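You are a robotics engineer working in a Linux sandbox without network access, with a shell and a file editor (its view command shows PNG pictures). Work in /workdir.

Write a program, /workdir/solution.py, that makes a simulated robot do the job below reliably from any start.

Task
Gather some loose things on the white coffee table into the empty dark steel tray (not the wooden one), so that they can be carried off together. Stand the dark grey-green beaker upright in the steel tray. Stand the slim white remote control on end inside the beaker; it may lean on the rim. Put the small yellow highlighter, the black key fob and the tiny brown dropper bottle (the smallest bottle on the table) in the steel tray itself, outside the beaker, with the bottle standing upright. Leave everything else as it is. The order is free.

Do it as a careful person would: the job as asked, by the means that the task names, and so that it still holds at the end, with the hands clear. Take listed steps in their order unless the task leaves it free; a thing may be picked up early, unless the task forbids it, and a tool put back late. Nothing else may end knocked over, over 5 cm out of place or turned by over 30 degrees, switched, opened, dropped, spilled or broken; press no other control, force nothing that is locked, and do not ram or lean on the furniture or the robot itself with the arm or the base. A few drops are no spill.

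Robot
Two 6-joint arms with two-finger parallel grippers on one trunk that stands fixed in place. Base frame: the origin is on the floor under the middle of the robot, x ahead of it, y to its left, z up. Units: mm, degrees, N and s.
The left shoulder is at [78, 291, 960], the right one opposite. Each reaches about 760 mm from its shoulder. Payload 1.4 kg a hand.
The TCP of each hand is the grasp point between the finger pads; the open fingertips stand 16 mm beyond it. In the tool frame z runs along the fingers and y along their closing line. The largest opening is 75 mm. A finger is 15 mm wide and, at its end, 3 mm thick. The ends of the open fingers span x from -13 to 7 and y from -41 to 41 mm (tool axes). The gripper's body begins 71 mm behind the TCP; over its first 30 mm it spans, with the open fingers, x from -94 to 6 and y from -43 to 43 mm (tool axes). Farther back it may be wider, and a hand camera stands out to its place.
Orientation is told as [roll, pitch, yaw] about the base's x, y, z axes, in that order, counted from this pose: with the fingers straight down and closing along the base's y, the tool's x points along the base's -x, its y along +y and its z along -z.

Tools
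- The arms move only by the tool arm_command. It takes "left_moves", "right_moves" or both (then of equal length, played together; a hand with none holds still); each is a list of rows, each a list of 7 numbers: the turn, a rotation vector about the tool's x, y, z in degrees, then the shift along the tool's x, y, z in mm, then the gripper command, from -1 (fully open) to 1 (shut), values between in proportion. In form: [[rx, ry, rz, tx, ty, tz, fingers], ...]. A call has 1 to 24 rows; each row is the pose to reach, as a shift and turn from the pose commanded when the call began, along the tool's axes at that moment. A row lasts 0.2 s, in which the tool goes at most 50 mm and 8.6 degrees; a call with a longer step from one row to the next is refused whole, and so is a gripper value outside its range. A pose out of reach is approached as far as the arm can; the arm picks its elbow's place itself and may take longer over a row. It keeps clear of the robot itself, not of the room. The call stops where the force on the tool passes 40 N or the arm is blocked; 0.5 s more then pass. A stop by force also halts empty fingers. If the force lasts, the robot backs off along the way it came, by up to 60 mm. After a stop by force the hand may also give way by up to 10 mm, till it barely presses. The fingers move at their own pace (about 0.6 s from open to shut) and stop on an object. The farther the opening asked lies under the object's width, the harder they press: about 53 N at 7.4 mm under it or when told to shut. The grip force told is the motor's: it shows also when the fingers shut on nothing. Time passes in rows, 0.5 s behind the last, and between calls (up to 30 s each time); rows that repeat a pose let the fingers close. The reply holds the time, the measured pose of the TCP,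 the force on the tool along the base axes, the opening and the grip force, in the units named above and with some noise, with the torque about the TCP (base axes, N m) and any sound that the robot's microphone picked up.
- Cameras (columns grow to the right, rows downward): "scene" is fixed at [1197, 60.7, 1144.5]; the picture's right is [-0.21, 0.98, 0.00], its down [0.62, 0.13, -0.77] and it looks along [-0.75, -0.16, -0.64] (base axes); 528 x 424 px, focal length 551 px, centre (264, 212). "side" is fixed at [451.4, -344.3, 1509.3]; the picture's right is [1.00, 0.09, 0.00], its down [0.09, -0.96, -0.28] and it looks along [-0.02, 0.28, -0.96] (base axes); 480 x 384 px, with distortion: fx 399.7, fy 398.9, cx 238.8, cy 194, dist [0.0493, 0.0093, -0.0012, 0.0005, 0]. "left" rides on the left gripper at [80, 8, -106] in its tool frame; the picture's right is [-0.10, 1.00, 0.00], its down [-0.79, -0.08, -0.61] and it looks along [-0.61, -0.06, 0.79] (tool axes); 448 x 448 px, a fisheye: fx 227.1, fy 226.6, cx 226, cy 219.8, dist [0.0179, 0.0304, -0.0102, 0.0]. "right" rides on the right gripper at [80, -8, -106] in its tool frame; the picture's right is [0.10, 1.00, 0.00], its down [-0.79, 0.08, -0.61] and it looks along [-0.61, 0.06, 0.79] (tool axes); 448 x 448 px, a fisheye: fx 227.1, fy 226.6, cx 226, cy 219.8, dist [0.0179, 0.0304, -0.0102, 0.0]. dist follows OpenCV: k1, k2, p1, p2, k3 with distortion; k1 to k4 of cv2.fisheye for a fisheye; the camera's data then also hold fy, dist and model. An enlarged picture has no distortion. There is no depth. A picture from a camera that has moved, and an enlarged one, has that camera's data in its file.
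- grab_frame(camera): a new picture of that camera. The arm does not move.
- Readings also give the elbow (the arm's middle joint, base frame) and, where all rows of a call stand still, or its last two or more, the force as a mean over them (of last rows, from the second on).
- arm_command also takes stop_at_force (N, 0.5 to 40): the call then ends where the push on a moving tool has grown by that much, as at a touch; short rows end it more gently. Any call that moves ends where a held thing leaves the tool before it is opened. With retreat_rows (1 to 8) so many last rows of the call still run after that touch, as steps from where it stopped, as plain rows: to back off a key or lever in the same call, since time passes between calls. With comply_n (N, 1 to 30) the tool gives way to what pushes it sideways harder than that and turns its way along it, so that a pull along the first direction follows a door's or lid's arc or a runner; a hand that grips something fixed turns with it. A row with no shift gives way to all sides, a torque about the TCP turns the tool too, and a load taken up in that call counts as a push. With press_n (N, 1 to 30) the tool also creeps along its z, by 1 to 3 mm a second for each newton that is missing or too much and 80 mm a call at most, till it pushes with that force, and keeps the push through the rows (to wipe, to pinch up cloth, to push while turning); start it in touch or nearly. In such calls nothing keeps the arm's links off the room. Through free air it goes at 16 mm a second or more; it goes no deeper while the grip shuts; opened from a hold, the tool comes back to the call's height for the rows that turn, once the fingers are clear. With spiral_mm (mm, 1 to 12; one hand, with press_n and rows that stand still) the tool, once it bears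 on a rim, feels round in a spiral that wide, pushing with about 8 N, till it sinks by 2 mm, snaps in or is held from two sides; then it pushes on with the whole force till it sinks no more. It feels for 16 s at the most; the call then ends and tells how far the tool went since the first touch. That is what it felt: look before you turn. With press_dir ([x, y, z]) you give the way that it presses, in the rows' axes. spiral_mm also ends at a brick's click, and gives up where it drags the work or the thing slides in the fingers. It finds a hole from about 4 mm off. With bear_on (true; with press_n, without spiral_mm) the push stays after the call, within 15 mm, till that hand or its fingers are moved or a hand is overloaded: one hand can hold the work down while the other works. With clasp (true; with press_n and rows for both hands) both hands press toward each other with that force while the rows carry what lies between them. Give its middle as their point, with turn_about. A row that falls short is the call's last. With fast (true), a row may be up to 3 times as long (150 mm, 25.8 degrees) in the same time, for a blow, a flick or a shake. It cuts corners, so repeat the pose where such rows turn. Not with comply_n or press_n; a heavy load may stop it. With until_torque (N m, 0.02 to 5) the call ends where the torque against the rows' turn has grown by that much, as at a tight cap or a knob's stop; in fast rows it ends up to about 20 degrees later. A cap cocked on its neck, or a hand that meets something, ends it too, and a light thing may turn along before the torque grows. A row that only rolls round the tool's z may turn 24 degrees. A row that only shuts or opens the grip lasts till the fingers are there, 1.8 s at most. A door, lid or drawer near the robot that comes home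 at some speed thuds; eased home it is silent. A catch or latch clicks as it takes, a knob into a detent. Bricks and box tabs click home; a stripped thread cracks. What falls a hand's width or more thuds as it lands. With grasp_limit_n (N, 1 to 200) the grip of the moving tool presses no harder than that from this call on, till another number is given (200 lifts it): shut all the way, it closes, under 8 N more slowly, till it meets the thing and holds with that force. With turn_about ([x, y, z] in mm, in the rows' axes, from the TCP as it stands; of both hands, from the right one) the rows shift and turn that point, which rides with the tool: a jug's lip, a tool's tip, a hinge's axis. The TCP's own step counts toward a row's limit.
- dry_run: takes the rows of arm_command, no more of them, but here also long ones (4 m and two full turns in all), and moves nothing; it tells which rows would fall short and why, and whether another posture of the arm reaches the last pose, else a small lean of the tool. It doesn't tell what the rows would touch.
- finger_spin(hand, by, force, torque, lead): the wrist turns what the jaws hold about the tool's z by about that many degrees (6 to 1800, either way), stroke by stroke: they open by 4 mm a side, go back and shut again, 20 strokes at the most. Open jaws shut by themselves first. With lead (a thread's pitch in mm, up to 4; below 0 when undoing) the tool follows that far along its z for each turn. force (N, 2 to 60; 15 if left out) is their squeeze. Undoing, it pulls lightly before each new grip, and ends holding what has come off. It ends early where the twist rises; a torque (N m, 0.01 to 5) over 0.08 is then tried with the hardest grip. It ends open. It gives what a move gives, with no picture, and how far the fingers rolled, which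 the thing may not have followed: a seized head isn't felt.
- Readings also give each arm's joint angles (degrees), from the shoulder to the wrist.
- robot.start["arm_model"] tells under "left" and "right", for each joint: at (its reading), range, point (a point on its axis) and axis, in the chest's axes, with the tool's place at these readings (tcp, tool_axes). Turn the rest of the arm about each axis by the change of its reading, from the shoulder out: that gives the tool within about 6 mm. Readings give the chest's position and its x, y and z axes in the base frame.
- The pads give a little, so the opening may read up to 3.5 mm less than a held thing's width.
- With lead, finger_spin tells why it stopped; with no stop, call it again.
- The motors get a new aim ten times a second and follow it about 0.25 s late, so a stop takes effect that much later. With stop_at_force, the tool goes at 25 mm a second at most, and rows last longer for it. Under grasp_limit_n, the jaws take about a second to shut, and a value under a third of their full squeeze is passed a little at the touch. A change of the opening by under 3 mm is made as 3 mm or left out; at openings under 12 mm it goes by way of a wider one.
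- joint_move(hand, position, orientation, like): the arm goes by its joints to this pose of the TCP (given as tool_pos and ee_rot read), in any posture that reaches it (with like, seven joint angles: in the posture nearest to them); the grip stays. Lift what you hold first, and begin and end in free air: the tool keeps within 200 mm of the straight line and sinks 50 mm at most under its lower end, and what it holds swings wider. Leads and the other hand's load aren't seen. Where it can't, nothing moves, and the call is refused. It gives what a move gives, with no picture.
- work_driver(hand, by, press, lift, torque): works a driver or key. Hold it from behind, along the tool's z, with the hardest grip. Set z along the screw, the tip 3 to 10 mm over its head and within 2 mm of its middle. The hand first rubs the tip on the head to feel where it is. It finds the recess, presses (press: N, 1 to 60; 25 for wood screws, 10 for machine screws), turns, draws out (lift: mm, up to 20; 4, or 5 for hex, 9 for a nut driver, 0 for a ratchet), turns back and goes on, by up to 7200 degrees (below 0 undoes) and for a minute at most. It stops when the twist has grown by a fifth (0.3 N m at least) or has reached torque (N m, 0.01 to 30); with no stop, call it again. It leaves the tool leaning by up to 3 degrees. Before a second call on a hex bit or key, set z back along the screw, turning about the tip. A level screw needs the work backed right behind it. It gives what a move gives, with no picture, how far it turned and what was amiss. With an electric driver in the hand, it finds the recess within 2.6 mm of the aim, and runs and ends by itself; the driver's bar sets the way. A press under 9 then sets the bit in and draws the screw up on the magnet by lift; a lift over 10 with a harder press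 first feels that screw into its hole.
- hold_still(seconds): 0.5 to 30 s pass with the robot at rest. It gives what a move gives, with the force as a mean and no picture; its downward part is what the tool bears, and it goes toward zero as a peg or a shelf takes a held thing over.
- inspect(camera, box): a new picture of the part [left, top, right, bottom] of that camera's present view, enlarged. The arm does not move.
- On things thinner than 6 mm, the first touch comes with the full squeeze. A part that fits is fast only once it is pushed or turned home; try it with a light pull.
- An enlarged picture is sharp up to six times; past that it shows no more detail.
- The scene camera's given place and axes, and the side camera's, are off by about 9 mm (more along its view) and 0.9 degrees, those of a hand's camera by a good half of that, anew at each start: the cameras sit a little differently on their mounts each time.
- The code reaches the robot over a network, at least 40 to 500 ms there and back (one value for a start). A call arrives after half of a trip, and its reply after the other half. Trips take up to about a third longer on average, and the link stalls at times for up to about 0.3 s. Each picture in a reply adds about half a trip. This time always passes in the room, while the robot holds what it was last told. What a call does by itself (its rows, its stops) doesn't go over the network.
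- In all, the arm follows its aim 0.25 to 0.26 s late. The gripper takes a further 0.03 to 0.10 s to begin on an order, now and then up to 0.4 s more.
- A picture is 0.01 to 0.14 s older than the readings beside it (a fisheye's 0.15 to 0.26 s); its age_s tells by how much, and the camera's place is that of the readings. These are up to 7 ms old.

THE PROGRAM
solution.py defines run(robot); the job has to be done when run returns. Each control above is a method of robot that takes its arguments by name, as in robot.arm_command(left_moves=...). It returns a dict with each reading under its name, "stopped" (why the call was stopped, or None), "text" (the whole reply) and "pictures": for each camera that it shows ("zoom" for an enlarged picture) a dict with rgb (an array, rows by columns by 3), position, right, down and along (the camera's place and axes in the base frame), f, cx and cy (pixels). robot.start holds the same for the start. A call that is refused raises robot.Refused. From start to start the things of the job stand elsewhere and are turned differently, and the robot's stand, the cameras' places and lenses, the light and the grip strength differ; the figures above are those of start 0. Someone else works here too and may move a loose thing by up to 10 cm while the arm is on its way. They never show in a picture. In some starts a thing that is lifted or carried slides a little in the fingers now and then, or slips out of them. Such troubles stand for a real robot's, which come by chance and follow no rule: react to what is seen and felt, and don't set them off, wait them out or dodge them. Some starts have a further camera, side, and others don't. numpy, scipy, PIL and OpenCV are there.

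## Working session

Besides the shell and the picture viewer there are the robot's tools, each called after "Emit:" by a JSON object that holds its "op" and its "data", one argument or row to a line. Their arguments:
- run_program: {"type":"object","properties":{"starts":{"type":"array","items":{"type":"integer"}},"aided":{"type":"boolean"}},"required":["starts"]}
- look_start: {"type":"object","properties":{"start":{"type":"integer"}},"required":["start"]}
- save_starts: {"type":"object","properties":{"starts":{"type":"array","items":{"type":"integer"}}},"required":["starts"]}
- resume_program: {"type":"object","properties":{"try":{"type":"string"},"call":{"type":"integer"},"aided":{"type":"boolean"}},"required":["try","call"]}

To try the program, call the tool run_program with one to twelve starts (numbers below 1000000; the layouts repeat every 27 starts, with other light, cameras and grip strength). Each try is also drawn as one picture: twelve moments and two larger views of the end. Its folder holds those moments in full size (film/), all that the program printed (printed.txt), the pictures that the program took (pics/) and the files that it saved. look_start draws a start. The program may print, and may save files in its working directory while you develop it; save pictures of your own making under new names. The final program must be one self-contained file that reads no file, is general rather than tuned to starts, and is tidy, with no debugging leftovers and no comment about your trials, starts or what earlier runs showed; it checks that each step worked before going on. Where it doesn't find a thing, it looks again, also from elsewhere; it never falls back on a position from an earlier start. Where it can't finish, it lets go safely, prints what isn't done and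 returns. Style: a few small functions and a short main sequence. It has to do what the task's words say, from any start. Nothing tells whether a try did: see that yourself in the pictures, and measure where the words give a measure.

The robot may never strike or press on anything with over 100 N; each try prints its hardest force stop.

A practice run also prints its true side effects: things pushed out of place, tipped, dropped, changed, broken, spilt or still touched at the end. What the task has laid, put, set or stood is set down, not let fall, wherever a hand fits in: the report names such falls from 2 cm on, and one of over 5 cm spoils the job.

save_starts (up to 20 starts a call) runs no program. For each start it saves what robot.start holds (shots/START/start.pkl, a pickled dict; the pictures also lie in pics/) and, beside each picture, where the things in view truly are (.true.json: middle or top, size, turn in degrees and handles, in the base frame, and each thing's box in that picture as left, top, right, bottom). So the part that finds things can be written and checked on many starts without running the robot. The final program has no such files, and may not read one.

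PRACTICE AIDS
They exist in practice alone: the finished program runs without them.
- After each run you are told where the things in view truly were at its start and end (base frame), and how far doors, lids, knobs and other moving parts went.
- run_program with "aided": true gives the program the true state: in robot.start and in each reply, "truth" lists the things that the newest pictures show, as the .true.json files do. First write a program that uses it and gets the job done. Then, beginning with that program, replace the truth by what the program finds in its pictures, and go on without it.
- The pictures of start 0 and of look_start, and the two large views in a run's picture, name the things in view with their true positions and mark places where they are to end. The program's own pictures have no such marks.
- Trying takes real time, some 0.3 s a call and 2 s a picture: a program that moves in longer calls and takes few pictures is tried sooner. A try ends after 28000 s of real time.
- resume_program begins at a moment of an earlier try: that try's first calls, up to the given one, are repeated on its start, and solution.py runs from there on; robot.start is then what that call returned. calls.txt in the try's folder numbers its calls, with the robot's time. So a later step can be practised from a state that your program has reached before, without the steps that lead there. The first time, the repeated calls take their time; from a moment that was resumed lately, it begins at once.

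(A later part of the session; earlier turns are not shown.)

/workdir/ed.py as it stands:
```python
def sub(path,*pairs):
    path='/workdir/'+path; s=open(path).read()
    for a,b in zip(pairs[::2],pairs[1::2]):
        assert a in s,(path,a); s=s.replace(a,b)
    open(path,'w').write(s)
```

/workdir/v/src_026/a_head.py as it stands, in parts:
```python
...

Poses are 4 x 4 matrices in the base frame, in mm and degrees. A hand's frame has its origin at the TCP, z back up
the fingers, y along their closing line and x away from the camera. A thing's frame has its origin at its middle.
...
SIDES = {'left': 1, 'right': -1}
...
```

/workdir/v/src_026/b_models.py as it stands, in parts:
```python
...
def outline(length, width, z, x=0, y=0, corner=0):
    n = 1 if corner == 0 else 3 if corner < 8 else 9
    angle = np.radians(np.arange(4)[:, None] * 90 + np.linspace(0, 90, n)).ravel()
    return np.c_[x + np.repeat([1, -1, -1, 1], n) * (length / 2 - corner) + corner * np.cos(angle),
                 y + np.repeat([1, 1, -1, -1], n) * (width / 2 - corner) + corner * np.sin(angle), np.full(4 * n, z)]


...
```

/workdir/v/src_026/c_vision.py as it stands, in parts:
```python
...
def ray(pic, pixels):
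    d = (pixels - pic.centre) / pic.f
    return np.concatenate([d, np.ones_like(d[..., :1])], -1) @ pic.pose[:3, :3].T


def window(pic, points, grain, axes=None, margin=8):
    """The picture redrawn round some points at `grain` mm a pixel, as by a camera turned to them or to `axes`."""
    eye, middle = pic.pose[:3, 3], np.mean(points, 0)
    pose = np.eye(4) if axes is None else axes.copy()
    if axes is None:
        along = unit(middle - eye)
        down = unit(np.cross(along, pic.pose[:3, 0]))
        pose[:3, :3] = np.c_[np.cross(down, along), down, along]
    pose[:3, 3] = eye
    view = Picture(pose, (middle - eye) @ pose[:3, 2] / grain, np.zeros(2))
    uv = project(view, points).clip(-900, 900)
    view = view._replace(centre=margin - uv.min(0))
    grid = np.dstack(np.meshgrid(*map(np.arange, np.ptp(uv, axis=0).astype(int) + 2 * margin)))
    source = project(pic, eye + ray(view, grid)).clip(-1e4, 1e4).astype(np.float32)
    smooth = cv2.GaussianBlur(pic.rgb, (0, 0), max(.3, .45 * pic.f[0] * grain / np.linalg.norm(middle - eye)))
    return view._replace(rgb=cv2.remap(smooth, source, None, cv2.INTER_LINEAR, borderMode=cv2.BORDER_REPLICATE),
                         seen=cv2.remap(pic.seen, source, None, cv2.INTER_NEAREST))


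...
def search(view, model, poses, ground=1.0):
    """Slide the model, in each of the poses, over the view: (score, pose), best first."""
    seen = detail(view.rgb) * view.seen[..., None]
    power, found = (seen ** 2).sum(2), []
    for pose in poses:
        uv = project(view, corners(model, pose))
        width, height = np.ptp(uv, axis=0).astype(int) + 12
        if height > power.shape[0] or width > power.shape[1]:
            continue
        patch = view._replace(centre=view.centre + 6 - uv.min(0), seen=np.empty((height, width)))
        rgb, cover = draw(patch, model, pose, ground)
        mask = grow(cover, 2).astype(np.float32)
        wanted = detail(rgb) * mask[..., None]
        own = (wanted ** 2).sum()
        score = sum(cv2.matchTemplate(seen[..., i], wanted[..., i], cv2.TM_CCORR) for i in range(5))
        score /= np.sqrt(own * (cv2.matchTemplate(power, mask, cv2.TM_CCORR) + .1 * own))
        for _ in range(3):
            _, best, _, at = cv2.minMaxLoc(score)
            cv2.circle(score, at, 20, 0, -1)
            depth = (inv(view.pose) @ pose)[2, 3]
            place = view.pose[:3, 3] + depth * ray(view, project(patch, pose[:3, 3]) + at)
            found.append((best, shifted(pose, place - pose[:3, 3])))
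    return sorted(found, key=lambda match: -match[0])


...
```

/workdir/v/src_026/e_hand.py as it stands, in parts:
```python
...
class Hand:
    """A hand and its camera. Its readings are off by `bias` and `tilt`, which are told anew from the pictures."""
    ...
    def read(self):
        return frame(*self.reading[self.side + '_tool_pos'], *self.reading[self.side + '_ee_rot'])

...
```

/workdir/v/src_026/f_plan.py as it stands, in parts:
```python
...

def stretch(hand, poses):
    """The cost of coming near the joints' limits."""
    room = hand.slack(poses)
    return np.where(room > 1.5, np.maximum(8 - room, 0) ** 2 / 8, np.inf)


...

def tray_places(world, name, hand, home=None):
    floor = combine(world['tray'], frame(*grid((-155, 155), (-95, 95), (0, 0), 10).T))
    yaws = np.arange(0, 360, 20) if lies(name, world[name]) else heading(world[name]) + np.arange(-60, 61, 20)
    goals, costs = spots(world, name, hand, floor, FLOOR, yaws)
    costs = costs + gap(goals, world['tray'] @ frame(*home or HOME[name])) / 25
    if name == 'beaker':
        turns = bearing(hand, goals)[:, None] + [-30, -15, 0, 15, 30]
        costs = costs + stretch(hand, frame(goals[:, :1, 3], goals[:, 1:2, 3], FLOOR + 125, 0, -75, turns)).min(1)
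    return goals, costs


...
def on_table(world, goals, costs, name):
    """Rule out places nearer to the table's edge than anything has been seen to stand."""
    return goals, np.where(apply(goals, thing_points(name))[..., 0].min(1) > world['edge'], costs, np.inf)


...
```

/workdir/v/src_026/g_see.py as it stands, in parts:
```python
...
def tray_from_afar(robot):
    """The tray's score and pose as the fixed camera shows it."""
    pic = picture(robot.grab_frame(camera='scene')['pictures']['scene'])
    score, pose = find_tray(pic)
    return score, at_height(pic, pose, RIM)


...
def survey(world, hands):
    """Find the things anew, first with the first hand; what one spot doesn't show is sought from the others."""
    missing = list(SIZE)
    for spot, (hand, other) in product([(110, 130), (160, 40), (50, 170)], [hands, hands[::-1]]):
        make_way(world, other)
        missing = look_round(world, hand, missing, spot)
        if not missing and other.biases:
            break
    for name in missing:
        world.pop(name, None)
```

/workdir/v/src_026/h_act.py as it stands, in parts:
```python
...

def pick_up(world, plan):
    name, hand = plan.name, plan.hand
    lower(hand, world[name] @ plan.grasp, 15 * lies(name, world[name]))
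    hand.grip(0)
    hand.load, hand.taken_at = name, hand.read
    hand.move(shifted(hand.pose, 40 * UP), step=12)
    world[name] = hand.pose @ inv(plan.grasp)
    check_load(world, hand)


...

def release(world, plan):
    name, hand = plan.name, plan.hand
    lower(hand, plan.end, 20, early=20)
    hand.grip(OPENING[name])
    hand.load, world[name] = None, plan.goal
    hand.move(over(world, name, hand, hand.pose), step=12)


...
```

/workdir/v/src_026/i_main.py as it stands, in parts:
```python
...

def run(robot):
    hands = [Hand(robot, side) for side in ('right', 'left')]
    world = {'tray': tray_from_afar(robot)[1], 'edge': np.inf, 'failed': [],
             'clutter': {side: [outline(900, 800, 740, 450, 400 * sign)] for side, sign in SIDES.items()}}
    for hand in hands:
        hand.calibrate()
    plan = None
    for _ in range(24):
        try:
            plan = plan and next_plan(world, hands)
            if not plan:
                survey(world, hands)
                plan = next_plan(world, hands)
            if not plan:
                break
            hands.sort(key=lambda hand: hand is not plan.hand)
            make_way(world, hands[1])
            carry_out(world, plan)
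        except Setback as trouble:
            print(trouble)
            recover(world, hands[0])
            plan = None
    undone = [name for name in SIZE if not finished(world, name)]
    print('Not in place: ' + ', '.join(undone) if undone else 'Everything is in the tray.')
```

```bash
cd /workdir && python3 - <<'E'
import glob,re,numpy as np,collections
D=collections.defaultdict(list)
for f in sorted(glob.glob('runs/02[568]*/out.txt')):
    for l in open(f):
        m=re.search(r'#\d+ c\d+ tray (\S+)',l)
        if m: D['lookout'].append(float(m[1]))
        m=re.search(r'#\d+ c\d+ (\w+) (\w+) (-?\d\.\d\d)',l)
        if m: D[m[1]+' '+m[2]].append(float(m[3]))
        m=re.search(r'afar (\S+)',l)
        if m: D['afar'].append(float(m[1]))
for k in sorted(D):
    v=np.sort(D[k]); print(k,len(v),'med',np.median(v),' '.join(f'{x:.2f}'[1:] for x in v[v<.52][-26:]) if k.startswith('locate') else ' '.join(f'{x:.2f}'[1:] for x in v[:9]))
E
grep -h mount runs/02[568]*/out.txt | awk '{printf "%s %s %s; ",$3,$4,$5}' | cut -c1-1100
```

```text
afar 203 med 0.38 .20 .22 .23 .23 .24 .25 .25 .26 .26
approach beak 29 med 0.68 .15 .50 .52 .52 .53 .59 .62 .64 .64
approach bott 36 med 0.61 .52 .53 .53 .54 .54 .57 .58 .58 .58
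approach fob 44 med 0.6 .46 .54 .54 .55 .55 .56 .56 .56 .57
approach high 33 med 0.65 .02 .24 .52 .57 .59 .60 .61 .62 .62
approach remo 41 med 0.77 .16 .51 .63 .64 .68 .70 .70 .70 .70
check_load beak 49 med 0.49 .30 .31 .34 .34 .35 .36 .36 .38 .38
check_load bott 64 med 0.5 .42 .42 .43 .43 .43 .43 .45 .45 .45
check_load fob 11 med 0.6 .31 .51 .55 .55 .60 .60 .64 .64 .65
check_load high 16 med 0.535 .45 .49 .49 .50 .52 .52 .53 .53 .54
check_load remo 89 med 0.55 .42 .47 .47 .48 .49 .49 .49 .50 .50
confirm beak 24 med 0.72 .66 .66 .68 .69 .69 .69 .70 .71 .72
confirm bott 32 med 0.575 .44 .48 .51 .52 .52 .53 .53 .54 .54
confirm fob 41 med 0.64 .04 .40 .45 .46 .47 .49 .50 .51 .52
confirm high 29 med 0.72 .00 .53 .65 .65 .66 .67 .67 .68 .69
confirm remo 9 med 0.73 .60 .69 .71 .72 .73 .73 .74 .74 .76
insert beak 48 med 0.525 .33 .37 .38 .38 .39 .39 .40 .40 .41
locate beak 54 med 0.6699999999999999 .42
locate bott 93 med 0.57 .22 .22 .22 .22 .22 .22 .23 .23 .23 .23 .23 .24 .24 .24 .24 .24 .26 .26 .27 .29 .29 .30 .30 .32 .39 .50
locate fob 95 med 0.64 .20 .20 .20 .21 .21 .22 .22 .22 .22 .22 .22 .24 .24 .24 .24 .24 .25 .26 .27 .27 .28 .28 .29 .31 .31 .31
locate high 89 med 0.72 .25 .26 .28 .28 .28 .29 .29 .30 .30 .30 .30 .30 .31 .31 .31 .31 .32 .32 .32 .32 .33 .33 .33 .33 .34 .35
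locate remo 73 med 0.31 .21 .21 .22 .22 .22 .23 .23 .24 .24 .25 .26 .26 .26 .27 .30 .30 .30 .30 .31 .31 .33 .34 .34 .35 .36 .37
lookout 91 med 0.6 .49 .50 .50 .50 .51 .51 .52 .52 .52
remote end 27 med 0.67 .27 .30 .34 .54 .57 .61 .62 .64 .66
[-7.3 -3.2 -1.4]; [-4.2 1.2 -9.1]; [-3.0 -7.0 -2.7]; [0.8 5.7 -4.3]; [-7.7 3.1 8.3]; [0.0 -2.4 -5.1]; [4.3 0.9 -7.4]; [-4.3 3.4 -0.3]; [-10.4 4.1 6.9]; [-5.1 0.0 1.4]; [-6.3 -4.0 9.1]; [-8.7 -3.3 6.6]; [-2.0 -3.6 0.5]; [-3.9 1.3 -3.7]; [-2.1 -5.3 6.0]; [-2.7 6.7 -2.2]; [-1.3 0.1 4.2]; [0.3 2.5 -3.2]; [3.8 -1.8 -4.0]; [0.0 -1.3 1.0]; [-4.3 -1.0 1.6]; [-0.4 2.9 -9.6]; [-2.6 -0.6 -5.4]; [-8.4 2.9 9.1]; [5.9 -0.4 -6.0]; [-1.9 -0.8 0.4]; [-3.7 -6.7 -3.0]; [-2.7 -2.7 -5.3]; [-5.0 -3.0 -5.7]; [9.9 -0.2 -10.5]; [1.9 1.1 0.6]; [4.3 -3.0 -1.5]; [-9.3 4.5 6.4]; [-7.6 4.4 0.9]; [-7.8 0.9 2.3]; [-3.7 0.5 1.8]; [3.2 -1.8 -8.4]; [4.0 3.3 -6.4]; [4.7 6.3 -5.6]; [-2.7 -5.0 -6.7]; [1.2 -3.1 -3.7]; [-2.1 1.4 1.3]; [-0.2 -1.4 0.4]; [-5.0 -2.6 -8.8]; [-5.4 2.7 -8.7]; [-5.2 1.4 2.1]; [-1.2 -0.2 -6.6]; [1.0 -2.2 -3.5]; 
```

```bash
cd /workdir && grep -H -E -A1 'locate beak 0.4|locate bott 0.3[5-9]|remote end 0.[23]' runs/02[568]*/out.txt | cut -c6-140
```

```text
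025_start144/out.txt:  #39 c311 remote end 0.30 
025_start144/out.txt-  #40 c313 locate fob 0.61 [416 -20 436 1 -0 -42] d[6.3 2.1 -0.4 0.2 -0.6 0.2] 

025_start146/out.txt:  #54 c391 locate beak 0.42 [641 -60 482 1 -2 33] d[3.7 -9.7 -1.4 2.0 -1.0 0.0] 
025_start146/out.txt-  #55 c393 locate remo 0.34 [462 94 436 2 3 177] d[2.7 -1.4 2.2 -1.7 -3.0 -1.8] 

026_start135/out.txt:  #29 c151 locate bott 0.39 [490 -137 462 -12 -5 2] d[-1.1 -0.6 -2.3 -11.3 -5.8 0.0] 
026_start135/out.txt-c151 t383 PLAN left highlighter tray_places cost 9 from [446 139 442 0 -35 -34] to [464 -15 446 0 -35 -60]

028_start175/out.txt:  #42 c322 remote end 0.27 
028_start175/out.txt-  #43 c324 locate fob 0.66 [414 7 439 -1 -1 -78] d[-0.4 -7.2 2.4 -1.6 0.9 0.2] 

028_start179/out.txt:  #50 c415 remote end 0.34 
028_start179/out.txt-  #51 c417 locate fob 0.66 [478 -72 435 -3 -2 163] d[-8.4 -2.4 -1.4 3.2 1.0 -0.4] 
```

```bash
cd /workdir && python3 - <<'E'
from ed import sub
sub('src/a_head.py',
'''Poses are 4 x 4 matrices''','''The things are found by fitting drawn models to the hand cameras' pictures. Each step is the cheapest pair of a hold
and a place that the arm can reach, and is checked by feel and by sight; after a setback everything is sought anew.

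Poses are 4 x 4 matrices''')
sub('src/c_vision.py',
'''    grid = np.dstack(np.meshgrid(''','''    pixels = np.dstack(np.meshgrid(''',
'''ray(view, grid)''','''ray(view, pixels)''',
'''            _, best, _, at = cv2''','''            _, peak, _, at = cv2''',
'''found.append((best, shifted''','''found.append((peak, shifted''')
sub('src/f_plan.py',
'''"""Rule out places nearer to the table's edge than anything has been seen to stand."""''',
'''"""Rule out places that are nearer to the table's front edge than the foremost of the things stood."""''',
'''def tray_places(world, name, hand, home=None):
''','''def tray_places(world, name, hand, home=None):
    """Free places on the tray's floor; for the beaker, where the remote can be brought to it."""
''',
'''def stretch(hand, poses):''','''def stretch(hand, poses):''')
sub('src/g_see.py',
'''    """Find the things anew, first with the first hand; what one spot doesn't show is sought from the others."""
''','''    """Find the things anew, and each hand's bearings; what one spot doesn't show is sought from the others."""
''')
sub('src/h_act.py',
'''def pick_up(world, plan):
''','''def pick_up(world, plan):
    """Close the fingers on the thing, lift it a little and check the hold."""
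''',
'''def release(world, plan):
''','''def release(world, plan):
    """Lower the thing till its surface bears it, let go and rise."""
''')
sub('src/i_main.py',
'''def run(robot):
    hands = [Hand(robot, side) for side in ('right', 'left')]
    world = {'tray': tray_from_afar(robot)[1], 'edge': np.inf, 'failed': [],
             'clutter': {side: [outline(900, 800, 740, 450, 400 * sign)] for side, sign in SIDES.items()}}
''','''def first_look(robot):
    """What is known before the hands have looked: where the tray is, and that tall things may stand anywhere."""
    unseen = {side: [outline(900, 800, 740, 450, 400 * sign)] for side, sign in SIDES.items()}
    return {'tray': tray_from_afar(robot)[1], 'clutter': unseen, 'edge': np.inf, 'failed': []}


def run(robot):
    """Make step after step, till a fresh look shows that nothing more can be done."""
    hands, world = [Hand(robot, side) for side in ('right', 'left')], first_look(robot)
''')
E
./build.sh && awk 'length>120{print FILENAME": "FNR": "length}' solution.py; python3 -c "import ast;ast.parse(open('solution.py').read())"; grep -n -i -E 'open\(|pickle|truth|start [0-9]|trial|debug|TODO|/workdir' solution.py; grep -n '#' solution.py | grep -v -- '-----'; wc -l solution.py; tail -48 solution.py; rm -rf v/src_030; cp -r src v/src_030; cp solution.py v/solution_030.py
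```

```text
17:TABLE, FLOOR, RIM = 425.0, 429.0, 473.0         # heights of the table top and of the tray's floor and rim
18:TRAY_RIM, TRAY_FLOOR = (416, 288), (346, 220)   # length and width
158:OPENING = {'remote': 66, 'fob': 58, 'highlighter': 46, 'bottle': 56, 'beaker': 40}      # of the fingers, round each
326:WRIST = [44, 0, 166.3]      # where the wrist's joints meet the hand, in its frame
624:HOME = {'bottle': (10, 78), 'highlighter': (-125, -10), 'fob': (-105, 55), 'beaker': (60, -30)}   # wished-for spots
788:SURE = .36      # the least score of a match that is believed
789:STEEL = .42     # the tray's brightness, counted from the table's
1213 solution.py

# ---------------------------------------------------------------- the job

def carry_out(world, plan):
    """One step: slide a thing, or carry it. A hold with which it failed is avoided from then on."""
    plan = approach(world, plan)
    if not plan:
        return
    world['failed'].append(world[plan.name] @ plan.grasp)
    if plan.holds is presses:
        slide(world, plan)
    else:
        pick_up(world, plan)
        (insert if plan.places is in_beaker else put_down)(world, plan)
    if plan.places is not in_beaker:
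        confirm(world, plan.hand, plan.name)
    world['failed'].pop()


def first_look(robot):
    """What is known before the hands have looked: where the tray is, and that tall things may stand anywhere."""
    unseen = {side: [outline(900, 800, 740, 450, 400 * sign)] for side, sign in SIDES.items()}
    return {'tray': tray_from_afar(robot)[1], 'clutter': unseen, 'edge': np.inf, 'failed': []}


def run(robot):
    """Make step after step, till a fresh look shows that nothing more can be done."""
    hands, world = [Hand(robot, side) for side in ('right', 'left')], first_look(robot)
    for hand in hands:
        hand.calibrate()
    plan = None
    for _ in range(24):
        try:
            plan = plan and next_plan(world, hands)
            if not plan:
                survey(world, hands)
                plan = next_plan(world, hands)
            if not plan:
                break
            hands.sort(key=lambda hand: hand is not plan.hand)
            make_way(world, hands[1])
            carry_out(world, plan)
        except Setback as trouble:
            print(trouble)
            recover(world, hands[0])
            plan = None
    undone = [name for name in SIZE if not finished(world, name)]
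    print('Not in place: ' + ', '.join(undone) if undone else 'Everything is in the tray.')
```

Emit:
{"op": "run_program", "data": {
  "starts": [200,201,202,203,204,205,206,207,208,209,210,211]
}}

```text
start 200: the program ran to its end; ended at 697 s after 550 calls; force stops 0; side effects: key fob tipped; picture: runs/030_start200/film.png
truly, at the start (base frame, mm): dark green beaker middle [667.0, -262.0, 479.0], turned -143.0 degrees; steel tray top [540.0, 10.0, 427.0], turned -90.0 degrees; remote control middle [422.0, -292.0, 433.0], turned -172.0 degrees; tea cup top [667.0, -262.0, 430.0], turned -143.0 degrees; small highlighter middle [439.0, 172.0, 431.0], turned 8.0 degrees; key fob middle [592.0, 233.0, 432.0], turned -149.0 degrees; dropper bottle middle [380.0, 240.0, 459.0], turned -90.0 degrees; lid middle [380.0, 240.0, 488.0], turned -90.0 degrees; tall red tea tin lid middle [467.0, 435.0, 667.0], turned -92.0 degrees; tall red tea tin middle [467.0, 435.0, 569.0], turned -92.0 degrees; steel tray middle [540.0, 10.0, 449.0], turned -90.0 degrees; round red tea caddy lid middle [636.0, 424.0, 634.0], turned -90.0 degrees; orange tea tin lid middle [464.0, 529.0, 630.0], turned -92.0 degrees; round red tea caddy middle [636.0, 424.0, 548.0], turned -90.0 degrees; slim red tea caddy lid middle [589.0, 512.0, 614.0], turned -90.0 degrees; orange tea tin middle [464.0, 529.0, 548.0], turned -92.0 degrees
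truly, at the end (base frame, mm): dark green beaker middle [588.0, -15.0, 483.0], turned -107.0 degrees; steel tray top [531.0, 26.0, 427.0], turned -90.0 degrees; remote control middle [585.0, -15.0, 501.0], turned -115.0 degrees; tea cup top [588.0, -15.0, 434.0], turned -107.0 degrees; small highlighter middle [417.0, 10.0, 435.0], turned -98.0 degrees; key fob middle [435.0, 91.0, 436.0], turned 160.0 degrees; dropper bottle middle [533.0, 93.0, 463.0], turned -90.0 degrees; tall red tea tin lid middle [467.0, 435.0, 667.0], turned -92.0 degrees; lid middle [533.0, 93.0, 492.0], turned -90.0 degrees; round red tea caddy lid middle [636.0, 424.0, 634.0], turned -90.0 degrees; tall red tea tin middle [467.0, 435.0, 569.0], turned -92.0 degrees; orange tea tin lid middle [464.0, 529.0, 630.0], turned -92.0 degrees; round red tea caddy middle [636.0, 424.0, 548.0], turned -90.0 degrees; slim red tea caddy lid middle [589.0, 512.0, 614.0], turned -90.0 degrees; steel tray middle [531.0, 26.0, 449.0], turned -90.0 degrees; orange tea tin middle [464.0, 529.0, 548.0], turned -92.0 degrees
the highlighter is not where it was
the left arm was stopped: stopped in row 4 (left hand): the held thing left the tool; the commanded pose is now the measured one
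the fob did not come to rest as it should
Not in place: fob

start 201: the program ran to its end; ended at 549 s after 439 calls; force stops 0; side effects: none; picture: runs/030_start201/film.png
truly, at the start (base frame, mm): dark green beaker middle [552.0, -378.0, 479.0], turned -114.0 degrees; steel tray top [589.0, -57.0, 427.0], turned 85.0 degrees; remote control middle [476.0, -260.0, 433.0], turned -10.0 degrees; tea cup top [552.0, -378.0, 430.0], turned -114.0 degrees; small highlighter middle [519.0, 212.0, 431.0], turned -70.0 degrees; key fob middle [609.0, 154.0, 432.0], turned 170.0 degrees; dropper bottle middle [430.0, 190.0, 459.0], turned -90.0 degrees; lid middle [430.0, 190.0, 488.0], turned -90.0 degrees; tall red tea tin lid middle [517.0, 385.0, 667.0], turned -92.0 degrees; tall red tea tin middle [517.0, 385.0, 569.0], turned -92.0 degrees; orange tea tin lid middle [514.0, 479.0, 630.0], turned -92.0 degrees; round red tea caddy lid middle [686.0, 374.0, 634.0], turned -90.0 degrees; orange tea tin middle [514.0, 479.0, 548.0], turned -92.0 degrees; slim red tea caddy lid middle [639.0, 462.0, 614.0], turned -90.0 degrees; round red tea caddy middle [686.0, 374.0, 548.0], turned -90.0 degrees; steel tray middle [589.0, -57.0, 449.0], turned 85.0 degrees
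truly, at the end (base frame, mm): dark green beaker middle [612.0, -92.0, 483.0], turned -50.0 degrees; steel tray top [588.0, -59.0, 427.0], turned 85.0 degrees; remote control middle [617.0, -93.0, 501.0], turned -21.0 degrees; tea cup top [612.0, -92.0, 434.0], turned -50.0 degrees; small highlighter middle [485.0, -63.0, 435.0], turned -26.0 degrees; key fob middle [494.0, -1.0, 436.0], turned 135.0 degrees; dropper bottle middle [450.0, -118.0, 463.0], turned 166.0 degrees; tall red tea tin lid middle [517.0, 385.0, 667.0], turned -92.0 degrees; orange tea tin lid middle [514.0, 479.0, 630.0], turned -92.0 degrees; lid middle [450.0, -118.0, 492.0], turned 166.0 degrees; tall red tea tin middle [517.0, 385.0, 569.0], turned -92.0 degrees; round red tea caddy lid middle [686.0, 374.0, 634.0], turned -90.0 degrees; orange tea tin middle [514.0, 479.0, 548.0], turned -92.0 degrees; slim red tea caddy lid middle [639.0, 462.0, 614.0], turned -90.0 degrees; steel tray middle [588.0, -59.0, 449.0], turned 85.0 degrees; round red tea caddy middle [686.0, 374.0, 548.0], turned -90.0 degrees
Everything is in the tray.

start 202: the program ran to its end; ended at 387 s after 308 calls; force stops 0; side effects: none; picture: runs/030_start202/film.png
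truly, at the start (base frame, mm): dark green beaker middle [660.0, -266.0, 479.0], turned -57.0 degrees; steel tray top [540.0, -40.0, 427.0], turned -90.0 degrees; remote control middle [421.0, -314.0, 433.0], turned 56.0 degrees; tea cup top [660.0, -266.0, 430.0], turned -57.0 degrees; small highlighter middle [623.0, 184.0, 431.0], turned -64.0 degrees; key fob middle [475.0, 242.0, 432.0], turned 14.0 degrees; dropper bottle middle [380.0, 190.0, 459.0], turned -90.0 degrees; lid middle [380.0, 190.0, 488.0], turned -90.0 degrees; tall red tea tin lid middle [467.0, 385.0, 667.0], turned -92.0 degrees; tall red tea tin middle [467.0, 385.0, 569.0], turned -92.0 degrees; steel tray middle [540.0, -40.0, 449.0], turned -90.0 degrees; round red tea caddy lid middle [636.0, 374.0, 634.0], turned -90.0 degrees; orange tea tin lid middle [464.0, 479.0, 630.0], turned -92.0 degrees; round red tea caddy middle [636.0, 374.0, 548.0], turned -90.0 degrees; orange tea tin middle [464.0, 479.0, 548.0], turned -92.0 degrees; slim red tea caddy lid middle [589.0, 461.0, 614.0], turned -90.0 degrees
truly, at the end (base frame, mm): dark green beaker middle [599.0, -63.0, 483.0], turned -54.0 degrees; steel tray top [540.0, -40.0, 427.0], turned -90.0 degrees; remote control middle [606.0, -60.0, 501.0], turned -163.0 degrees; tea cup top [599.0, -63.0, 434.0], turned -54.0 degrees; small highlighter middle [441.0, -109.0, 435.0], turned -18.0 degrees; key fob middle [434.0, -7.0, 436.0], turned -78.0 degrees; dropper bottle middle [514.0, 26.0, 463.0], turned -108.0 degrees; lid middle [514.0, 26.0, 492.0], turned -108.0 degrees; tall red tea tin lid middle [467.0, 385.0, 667.0], turned -92.0 degrees; tall red tea tin middle [467.0, 385.0, 569.0], turned -92.0 degrees; round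 red tea caddy lid middle [636.0, 374.0, 634.0], turned -90.0 degrees; steel tray middle [540.0, -40.0, 449.0], turned -90.0 degrees; orange tea tin lid middle [464.0, 479.0, 630.0], turned -92.0 degrees; round red tea caddy middle [636.0, 374.0, 548.0], turned -90.0 degrees; slim red tea caddy lid middle [589.0, 461.0, 614.0], turned -90.0 degrees
Everything is in the tray.

start 203: the program ran to its end; ended at 560 s after 368 calls; force stops 0; side effects: none; picture: runs/030_start203/film.png
truly, at the start (base frame, mm): dark green beaker middle [651.0, -245.0, 479.0], turned 156.0 degrees; steel tray top [490.0, -40.0, 427.0], turned -90.0 degrees; remote control middle [504.0, -289.0, 433.0], turned 136.0 degrees; tea cup top [651.0, -245.0, 430.0], turned 156.0 degrees; small highlighter middle [454.0, 222.0, 431.0], turned 126.0 degrees; key fob middle [588.0, 161.0, 432.0], turned 118.0 degrees; dropper bottle middle [330.0, 190.0, 459.0], turned -90.0 degrees; lid middle [330.0, 190.0, 488.0], turned -90.0 degrees; tall red tea tin lid middle [417.0, 385.0, 667.0], turned -92.0 degrees; tall red tea tin middle [417.0, 385.0, 569.0], turned -92.0 degrees; round red tea caddy lid middle [586.0, 374.0, 634.0], turned -90.0 degrees; round red tea caddy middle [586.0, 374.0, 548.0], turned -90.0 degrees; steel tray middle [490.0, -40.0, 449.0], turned -90.0 degrees; orange tea tin lid middle [414.0, 479.0, 630.0], turned -92.0 degrees; slim red tea caddy lid middle [539.0, 461.0, 614.0], turned -90.0 degrees; orange tea tin middle [414.0, 479.0, 548.0], turned -92.0 degrees
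truly, at the end (base frame, mm): dark green beaker middle [559.0, -74.0, 483.0], turned 138.0 degrees; steel tray top [490.0, -40.0, 427.0], turned -90.0 degrees; remote control middle [564.0, -73.0, 501.0], turned -172.0 degrees; tea cup top [559.0, -74.0, 434.0], turned 138.0 degrees; small highlighter middle [382.0, -24.0, 435.0], turned 20.0 degrees; key fob middle [396.0, 32.0, 436.0], turned 20.0 degrees; dropper bottle middle [477.0, 29.0, 463.0], turned -110.0 degrees; tall red tea tin lid middle [417.0, 385.0, 667.0], turned -92.0 degrees; orange tea tin lid middle [414.0, 479.0, 630.0], turned -92.0 degrees; tall red tea tin middle [417.0, 385.0, 569.0], turned -92.0 degrees; round red tea caddy lid middle [586.0, 374.0, 634.0], turned -90.0 degrees; slim red tea caddy lid middle [539.0, 461.0, 614.0], turned -90.0 degrees; orange tea tin middle [414.0, 479.0, 548.0], turned -92.0 degrees; lid middle [477.0, 29.0, 492.0], turned -110.0 degrees; round red tea caddy middle [586.0, 374.0, 548.0], turned -90.0 degrees; slim red tea caddy middle [539.0, 461.0, 537.0], turned -90.0 degrees
Everything is in the tray.

start 204: the program ran to its end; ended at 486 s after 388 calls; force stops 0; side effects: none; picture: runs/030_start204/film.png
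truly, at the start (base frame, mm): dark green beaker middle [577.0, -373.0, 479.0], turned -163.0 degrees; steel tray top [496.0, -54.0, 427.0], turned -92.0 degrees; remote control middle [402.0, -272.0, 433.0], turned 41.0 degrees; tea cup top [577.0, -373.0, 430.0], turned -163.0 degrees; small highlighter middle [427.0, 211.0, 431.0], turned 120.0 degrees; key fob middle [636.0, 159.0, 432.0], turned -86.0 degrees; dropper bottle middle [330.0, 190.0, 459.0], turned -90.0 degrees; lid middle [330.0, 190.0, 488.0], turned -90.0 degrees; tall red tea tin lid middle [417.0, 385.0, 667.0], turned -92.0 degrees; tall red tea tin middle [417.0, 385.0, 569.0], turned -92.0 degrees; steel tray middle [496.0, -54.0, 449.0], turned -92.0 degrees; round red tea caddy lid middle [586.0, 374.0, 634.0], turned -90.0 degrees; orange tea tin lid middle [414.0, 479.0, 630.0], turned -92.0 degrees; round red tea caddy middle [586.0, 374.0, 548.0], turned -90.0 degrees; slim red tea caddy lid middle [539.0, 462.0, 614.0], turned -90.0 degrees
truly, at the end (base frame, mm): dark green beaker middle [546.0, -83.0, 483.0], turned -104.0 degrees; steel tray top [496.0, -53.0, 427.0], turned -92.0 degrees; remote control middle [546.0, -81.0, 501.0], turned 67.0 degrees; tea cup top [546.0, -83.0, 434.0], turned -104.0 degrees; small highlighter middle [395.0, -28.0, 435.0], turned 17.0 degrees; key fob middle [423.0, -95.0, 436.0], turned -20.0 degrees; dropper bottle middle [487.0, 12.0, 463.0], turned -112.0 degrees; tall red tea tin lid middle [417.0, 385.0, 667.0], turned -92.0 degrees; orange tea tin lid middle [414.0, 479.0, 630.0], turned -92.0 degrees; round red tea caddy lid middle [586.0, 374.0, 634.0], turned -90.0 degrees; tall red tea tin middle [417.0, 385.0, 569.0],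 turned -92.0 degrees; slim red tea caddy lid middle [539.0, 462.0, 614.0], turned -90.0 degrees; orange tea tin middle [414.0, 479.0, 548.0], turned -92.0 degrees; lid middle [487.0, 12.0, 492.0], turned -112.0 degrees; round red tea caddy middle [586.0, 374.0, 548.0], turned -90.0 degrees; slim red tea caddy middle [539.0, 462.0, 537.0], turned -90.0 degrees
Everything is in the tray.

start 205: the program ran to its end; ended at 743 s after 496 calls; force stops 0; side effects: none; picture: runs/030_start205/film.png
truly, at the start (base frame, mm): dark green beaker middle [616.0, -445.0, 479.0], turned 47.0 degrees; steel tray top [583.0, -44.0, 427.0], turned 90.0 degrees; remote control middle [464.0, -394.0, 433.0], turned 18.0 degrees; tea cup top [616.0, -445.0, 430.0], turned 47.0 degrees; small highlighter middle [475.0, 164.0, 431.0], turned -65.0 degrees; key fob middle [590.0, 204.0, 432.0], turned 162.0 degrees; dropper bottle middle [380.0, 140.0, 459.0], turned -90.0 degrees; lid middle [380.0, 140.0, 488.0], turned -90.0 degrees; tall red tea tin lid middle [467.0, 335.0, 667.0], turned -92.0 degrees; tall red tea tin middle [467.0, 335.0, 569.0], turned -92.0 degrees; round red tea caddy lid middle [636.0, 324.0, 634.0], turned -90.0 degrees; steel tray middle [583.0, -44.0, 449.0], turned 90.0 degrees; orange tea tin lid middle [464.0, 429.0, 630.0], turned -92.0 degrees; round red tea caddy middle [636.0, 324.0, 548.0], turned -90.0 degrees; slim red tea caddy lid middle [589.0, 412.0, 614.0], turned -90.0 degrees; orange tea tin middle [464.0, 429.0, 548.0], turned -92.0 degrees
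truly, at the end (base frame, mm): dark green beaker middle [623.0, -76.0, 483.0], turned 82.0 degrees; steel tray top [583.0, -44.0, 427.0], turned 90.0 degrees; remote control middle [626.0, -73.0, 501.0], turned -146.0 degrees; tea cup top [623.0, -76.0, 434.0], turned 82.0 degrees; small highlighter middle [463.0, 1.0, 435.0], turned -81.0 degrees; key fob middle [537.0, 8.0, 436.0], turned 138.0 degrees; dropper bottle middle [470.0, -96.0, 463.0], turned -70.0 degrees; tall red tea tin lid middle [467.0, 335.0, 667.0], turned -92.0 degrees; orange tea tin lid middle [464.0, 429.0, 630.0], turned -92.0 degrees; tall red tea tin middle [467.0, 335.0, 569.0], turned -92.0 degrees; lid middle [470.0, -96.0, 492.0], turned -70.0 degrees; round red tea caddy lid middle [636.0, 324.0, 634.0], turned -90.0 degrees; slim red tea caddy lid middle [589.0, 412.0, 614.0], turned -90.0 degrees; orange tea tin middle [464.0, 429.0, 548.0], turned -92.0 degrees; slim red tea caddy middle [589.0, 412.0, 537.0], turned -90.0 degrees; round red tea caddy middle [636.0, 324.0, 548.0], turned -90.0 degrees
the fob is not where it was
the left arm was stopped: stopped in row 4 (left hand): the held thing left the tool; the commanded pose is now the measured one
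the right arm was stopped: stopped in row 4 (right hand): the held thing left the tool; the commanded pose is now the measured one
Everything is in the tray.

start 206: the program ran to its end; ended at 579 s after 467 calls; force stops 0; side effects: none; picture: runs/030_start206/film.png
truly, at the start (base frame, mm): dark green beaker middle [658.0, -367.0, 479.0], turned 168.0 degrees; steel tray top [590.0, -90.0, 427.0], turned -90.0 degrees; remote control middle [499.0, -353.0, 433.0], turned -87.0 degrees; tea cup top [658.0, -367.0, 430.0], turned 168.0 degrees; small highlighter middle [473.0, 206.0, 431.0], turned 52.0 degrees; key fob middle [617.0, 119.0, 432.0], turned 157.0 degrees; dropper bottle middle [430.0, 140.0, 459.0], turned -90.0 degrees; lid middle [430.0, 140.0, 488.0], turned -90.0 degrees; tall red tea tin lid middle [517.0, 335.0, 667.0], turned -92.0 degrees; tall red tea tin middle [517.0, 335.0, 569.0], turned -92.0 degrees; orange tea tin lid middle [514.0, 429.0, 630.0], turned -92.0 degrees; orange tea tin middle [514.0, 429.0, 548.0], turned -92.0 degrees; round red tea caddy lid middle [686.0, 324.0, 634.0], turned -90.0 degrees; steel tray middle [590.0, -90.0, 449.0], turned -90.0 degrees; slim red tea caddy lid middle [639.0, 412.0, 614.0], turned -90.0 degrees; round red tea caddy middle [686.0, 324.0, 548.0], turned -90.0 degrees
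truly, at the end (base frame, mm): dark green beaker middle [648.0, -121.0, 483.0], turned 170.0 degrees; steel tray top [590.0, -90.0, 427.0], turned -90.0 degrees; remote control middle [651.0, -122.0, 501.0], turned -41.0 degrees; tea cup top [648.0, -121.0, 434.0], turned 170.0 degrees; small highlighter middle [553.0, -124.0, 435.0], turned 20.0 degrees; key fob middle [483.0, -41.0, 436.0], turned 139.0 degrees; dropper bottle middle [478.0, -150.0, 463.0], turned -105.0 degrees; tall red tea tin lid middle [517.0, 335.0, 667.0], turned -92.0 degrees; orange tea tin lid middle [514.0, 429.0, 630.0], turned -92.0 degrees; lid middle [478.0, -150.0, 492.0], turned -105.0 degrees; tall red tea tin middle [517.0, 335.0, 569.0], turned -92.0 degrees; round red tea caddy lid middle [686.0, 324.0, 634.0], turned -90.0 degrees; slim red tea caddy lid middle [639.0, 412.0, 614.0], turned -90.0 degrees; orange tea tin middle [514.0, 429.0, 548.0], turned -92.0 degrees; steel tray middle [590.0, -90.0, 449.0], turned -90.0 degrees; round red tea caddy middle [686.0, 324.0, 548.0], turned -90.0 degrees
Everything is in the tray.

start 207: the program ran to its end; ended at 740 s after 490 calls; force stops 0; side effects: drop bottle tipped; picture: runs/030_start207/film.png
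truly, at the start (base frame, mm): dark green beaker middle [588.0, -259.0, 479.0], turned 170.0 degrees; steel tray top [547.0, 28.0, 427.0], turned 85.0 degrees; remote control middle [444.0, -325.0, 433.0], turned 11.0 degrees; tea cup top [588.0, -259.0, 430.0], turned 170.0 degrees; small highlighter middle [450.0, 284.0, 431.0], turned -12.0 degrees; key fob middle [568.0, 256.0, 432.0], turned -155.0 degrees; dropper bottle middle [380.0, 240.0, 459.0], turned -90.0 degrees; lid middle [380.0, 240.0, 488.0], turned -90.0 degrees; tall red tea tin lid middle [467.0, 435.0, 667.0], turned -92.0 degrees; tall red tea tin middle [467.0, 435.0, 569.0], turned -92.0 degrees; steel tray middle [547.0, 28.0, 449.0], turned 85.0 degrees; round red tea caddy lid middle [636.0, 424.0, 634.0], turned -90.0 degrees; orange tea tin lid middle [464.0, 529.0, 630.0], turned -92.0 degrees
truly, at the end (base frame, mm): dark green beaker middle [585.0, -13.0, 483.0], turned 173.0 degrees; steel tray top [534.0, 28.0, 427.0], turned 86.0 degrees; remote control middle [589.0, -9.0, 501.0], turned 41.0 degrees; tea cup top [585.0, -13.0, 434.0], turned 173.0 degrees; small highlighter middle [432.0, -35.0, 435.0], turned -179.0 degrees; key fob middle [417.0, 121.0, 436.0], turned -174.0 degrees; dropper bottle middle [495.0, 78.0, 443.0], turned 115.0 degrees; tall red tea tin lid middle [467.0, 435.0, 667.0], turned -92.0 degrees; lid middle [469.0, 65.0, 443.0], turned 115.0 degrees; tall red tea tin middle [467.0, 435.0, 569.0], turned -92.0 degrees; round red tea caddy lid middle [636.0, 424.0, 634.0], turned -90.0 degrees; steel tray middle [534.0, 28.0, 449.0], turned 86.0 degrees; orange tea tin lid middle [464.0, 529.0, 630.0], turned -92.0 degrees; round red tea caddy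 middle [636.0, 424.0, 548.0], turned -90.0 degrees; slim red tea caddy lid middle [589.0, 512.0, 614.0], turned -90.0 degrees; orange tea tin middle [464.0, 529.0, 548.0], turned -92.0 degrees
the bottle did not come to rest as it should
the bottle did not come to rest as it should
Everything is in the tray.

start 208: the program ran to its end; ended at 571 s after 333 calls; force stops 0; side effects: none; picture: runs/030_start208/film.png
truly, at the start (base frame, mm): dark green beaker middle [528.0, -288.0, 479.0], turned 90.0 degrees; steel tray top [522.0, 28.0, 427.0], turned -91.0 degrees; remote control middle [326.0, -298.0, 433.0], turned 121.0 degrees; tea cup top [528.0, -288.0, 430.0], turned 90.0 degrees; small highlighter middle [394.0, 266.0, 431.0], turned 72.0 degrees; key fob middle [582.0, 266.0, 432.0], turned 132.0 degrees; dropper bottle middle [330.0, 240.0, 459.0], turned -90.0 degrees; tall red tea tin lid middle [417.0, 435.0, 667.0], turned -92.0 degrees; lid middle [330.0, 240.0, 488.0], turned -90.0 degrees; tall red tea tin middle [417.0, 435.0, 569.0], turned -92.0 degrees; round red tea caddy lid middle [586.0, 424.0, 634.0], turned -90.0 degrees; orange tea tin lid middle [414.0, 529.0, 630.0], turned -92.0 degrees; round red tea caddy middle [586.0, 424.0, 548.0], turned -90.0 degrees; slim red tea caddy lid middle [539.0, 512.0, 614.0], turned -90.0 degrees; steel tray middle [522.0, 28.0, 449.0], turned -91.0 degrees; orange tea tin middle [414.0, 529.0, 548.0], turned -92.0 degrees
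truly, at the end (base frame, mm): dark green beaker middle [570.0, -13.0, 483.0], turned 67.0 degrees; steel tray top [522.0, 28.0, 427.0], turned -91.0 degrees; remote control middle [573.0, -16.0, 501.0], turned 131.0 degrees; tea cup top [570.0, -13.0, 434.0], turned 67.0 degrees; small highlighter middle [397.0, 37.0, 435.0], turned -102.0 degrees; key fob middle [441.0, 94.0, 436.0], turned 159.0 degrees; dropper bottle middle [535.0, 98.0, 463.0], turned -109.0 degrees; tall red tea tin lid middle [417.0, 435.0, 667.0], turned -92.0 degrees; orange tea tin lid middle [414.0, 529.0, 630.0], turned -92.0 degrees; tall red tea tin middle [417.0, 435.0, 569.0], turned -92.0 degrees; round red tea caddy lid middle [586.0, 424.0, 634.0], turned -90.0 degrees; slim red tea caddy lid middle [539.0, 512.0, 614.0], turned -90.0 degrees; orange tea tin middle [414.0, 529.0, 548.0], turned -92.0 degrees; round red tea caddy middle [586.0, 424.0, 548.0], turned -90.0 degrees; slim red tea caddy middle [539.0, 512.0, 537.0], turned -90.0 degrees; lid middle [535.0, 98.0, 492.0], turned -109.0 degrees
Everything is in the tray.

start 209: the program ran to its end; ended at 631 s after 485 calls; force stops 0; side effects: none; picture: runs/030_start209/film.png
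truly, at the start (base frame, mm): dark green beaker middle [637.0, -360.0, 479.0], turned -139.0 degrees; steel tray top [501.0, -103.0, 427.0], turned 91.0 degrees; remote control middle [393.0, -425.0, 433.0], turned -43.0 degrees; tea cup top [637.0, -360.0, 430.0], turned -139.0 degrees; small highlighter middle [427.0, 160.0, 431.0], turned 92.0 degrees; key fob middle [649.0, 181.0, 432.0], turned -33.0 degrees; dropper bottle middle [380.0, 140.0, 459.0], turned -90.0 degrees; lid middle [380.0, 140.0, 488.0], turned -90.0 degrees; tall red tea tin lid middle [467.0, 335.0, 667.0], turned -92.0 degrees; tall red tea tin middle [467.0, 335.0, 569.0], turned -92.0 degrees; steel tray middle [501.0, -103.0, 449.0], turned 91.0 degrees; round red tea caddy lid middle [636.0, 324.0, 634.0], turned -90.0 degrees; orange tea tin lid middle [464.0, 429.0, 630.0], turned -92.0 degrees; round red tea caddy middle [636.0, 324.0, 548.0], turned -90.0 degrees; orange tea tin middle [464.0, 429.0, 548.0], turned -92.0 degrees; slim red tea caddy lid middle [589.0, 411.0, 614.0], turned -90.0 degrees
truly, at the end (base frame, mm): dark green beaker middle [569.0, -137.0, 483.0], turned -141.0 degrees; steel tray top [501.0, -103.0, 427.0], turned 91.0 degrees; remote control middle [575.0, -132.0, 501.0], turned -151.0 degrees; tea cup top [569.0, -137.0, 434.0], turned -141.0 degrees; small highlighter middle [384.0, -116.0, 435.0], turned -78.0 degrees; key fob middle [437.0, -59.0, 436.0], turned -39.0 degrees; dropper bottle middle [440.0, -166.0, 463.0], turned -148.0 degrees; tall red tea tin lid middle [467.0, 335.0, 667.0], turned -92.0 degrees; orange tea tin lid middle [464.0, 429.0, 630.0], turned -92.0 degrees; tall red tea tin middle [467.0, 335.0, 569.0],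 turned -92.0 degrees; lid middle [440.0, -166.0, 492.0], turned -148.0 degrees; round red tea caddy lid middle [636.0, 324.0, 634.0], turned -90.0 degrees; slim red tea caddy lid middle [589.0, 411.0, 614.0], turned -90.0 degrees; orange tea tin middle [464.0, 429.0, 548.0], turned -92.0 degrees; steel tray middle [501.0, -103.0, 449.0], turned 91.0 degrees; round red tea caddy middle [636.0, 324.0, 548.0], turned -90.0 degrees
the fob did not come to rest as it should
the beaker is not where it was
Everything is in the tray.

start 210: the program ran to its end; ended at 430 s after 358 calls; force stops 0; side effects: none; picture: runs/030_start210/film.png
truly, at the start (base frame, mm): dark green beaker middle [552.0, -312.0, 479.0], turned -56.0 degrees; steel tray top [530.0, -27.0, 427.0], turned 91.0 degrees; remote control middle [407.0, -364.0, 433.0], turned 95.0 degrees; tea cup top [552.0, -312.0, 430.0], turned -56.0 degrees; small highlighter middle [538.0, 258.0, 431.0], turned 168.0 degrees; key fob middle [576.0, 159.0, 432.0], turned -177.0 degrees; dropper bottle middle [380.0, 190.0, 459.0], turned -90.0 degrees; lid middle [380.0, 190.0, 488.0], turned -90.0 degrees; tall red tea tin lid middle [467.0, 385.0, 667.0], turned -92.0 degrees; tall red tea tin middle [467.0, 385.0, 569.0], turned -92.0 degrees; steel tray middle [530.0, -27.0, 449.0], turned 91.0 degrees; round red tea caddy lid middle [636.0, 374.0, 634.0], turned -90.0 degrees; orange tea tin lid middle [464.0, 479.0, 630.0], turned -92.0 degrees; round red tea caddy middle [636.0, 374.0, 548.0], turned -90.0 degrees; slim red tea caddy lid middle [589.0, 461.0, 614.0], turned -90.0 degrees; orange tea tin middle [464.0, 479.0, 548.0], turned -92.0 degrees
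truly, at the end (base frame, mm): dark green beaker middle [579.0, -72.0, 483.0], turned -68.0 degrees; steel tray top [530.0, -27.0, 427.0], turned 91.0 degrees; remote control middle [578.0, -69.0, 501.0], turned -69.0 degrees; tea cup top [579.0, -72.0, 434.0], turned -68.0 degrees; small highlighter middle [408.0, -35.0, 435.0], turned 102.0 degrees; key fob middle [421.0, 39.0, 436.0], turned 161.0 degrees; dropper bottle middle [515.0, 40.0, 463.0], turned -87.0 degrees; tall red tea tin lid middle [467.0, 385.0, 667.0], turned -92.0 degrees; orange tea tin lid middle [464.0, 479.0, 630.0], turned -92.0 degrees; tall red tea tin middle [467.0, 385.0, 569.0], turned -92.0 degrees; round red tea caddy lid middle [636.0, 374.0, 634.0], turned -90.0 degrees; slim red tea caddy lid middle [589.0, 461.0, 614.0], turned -90.0 degrees; orange tea tin middle [464.0, 479.0, 548.0], turned -92.0 degrees; lid middle [515.0, 40.0, 492.0], turned -87.0 degrees; round red tea caddy middle [636.0, 374.0, 548.0], turned -90.0 degrees; slim red tea caddy middle [589.0, 461.0, 537.0], turned -90.0 degrees
Everything is in the tray.

start 211: the program ran to its end; ended at 618 s after 394 calls; force stops 0; side effects: none; picture: runs/030_start211/film.png
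truly, at the start (base frame, mm): dark green beaker middle [615.0, -319.0, 479.0], turned 22.0 degrees; steel tray top [495.0, 18.0, 427.0], turned 90.0 degrees; remote control middle [378.0, -308.0, 433.0], turned -101.0 degrees; tea cup top [615.0, -319.0, 430.0], turned 22.0 degrees; small highlighter middle [410.0, 234.0, 431.0], turned -44.0 degrees; key fob middle [641.0, 231.0, 432.0], turned 14.0 degrees; dropper bottle middle [330.0, 190.0, 459.0], turned -90.0 degrees; lid middle [330.0, 190.0, 488.0], turned -90.0 degrees; tall red tea tin lid middle [417.0, 385.0, 667.0], turned -92.0 degrees; steel tray middle [495.0, 18.0, 449.0], turned 90.0 degrees; tall red tea tin middle [417.0, 385.0, 569.0], turned -92.0 degrees; round red tea caddy lid middle [586.0, 374.0, 634.0], turned -90.0 degrees; round red tea caddy middle [586.0, 374.0, 548.0], turned -90.0 degrees; orange tea tin lid middle [414.0, 479.0, 630.0], turned -92.0 degrees; slim red tea caddy lid middle [539.0, 461.0, 614.0], turned -90.0 degrees; orange tea tin middle [414.0, 479.0, 548.0], turned -92.0 degrees
truly, at the end (base frame, mm): dark green beaker middle [536.0, -30.0, 483.0], turned 60.0 degrees; steel tray top [494.0, 16.0, 427.0], turned 90.0 degrees; remote control middle [540.0, -29.0, 501.0], turned 167.0 degrees; tea cup top [536.0, -30.0, 434.0], turned 60.0 degrees; small highlighter middle [371.0, 11.0, 435.0], turned 60.0 degrees; key fob middle [442.0, 59.0, 436.0], turned -40.0 degrees; dropper bottle middle [502.0, 79.0, 463.0], turned -50.0 degrees; tall red tea tin lid middle [417.0, 385.0, 667.0], turned -92.0 degrees; orange tea tin lid middle [414.0, 479.0, 630.0], turned -92.0 degrees; tall red tea tin middle [417.0, 385.0, 569.0], turned -92.0 degrees; round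 red tea caddy lid middle [586.0, 374.0, 634.0], turned -90.0 degrees; slim red tea caddy lid middle [539.0, 461.0, 614.0], turned -90.0 degrees; orange tea tin middle [414.0, 479.0, 548.0], turned -92.0 degrees; slim red tea caddy middle [539.0, 461.0, 537.0], turned -90.0 degrees; round red tea caddy middle [586.0, 374.0, 548.0], turned -90.0 degrees; pack of plasters middle [381.0, 578.0, 511.0], turned -86.0 degrees
truly, parts that move: coffee table drawer slides from 0 (shut) to 320 (open) mm: 0 at the start, 0 to 0 on the way, 0 at the end
the fob did not come to rest as it should
Everything is in the tray.
```

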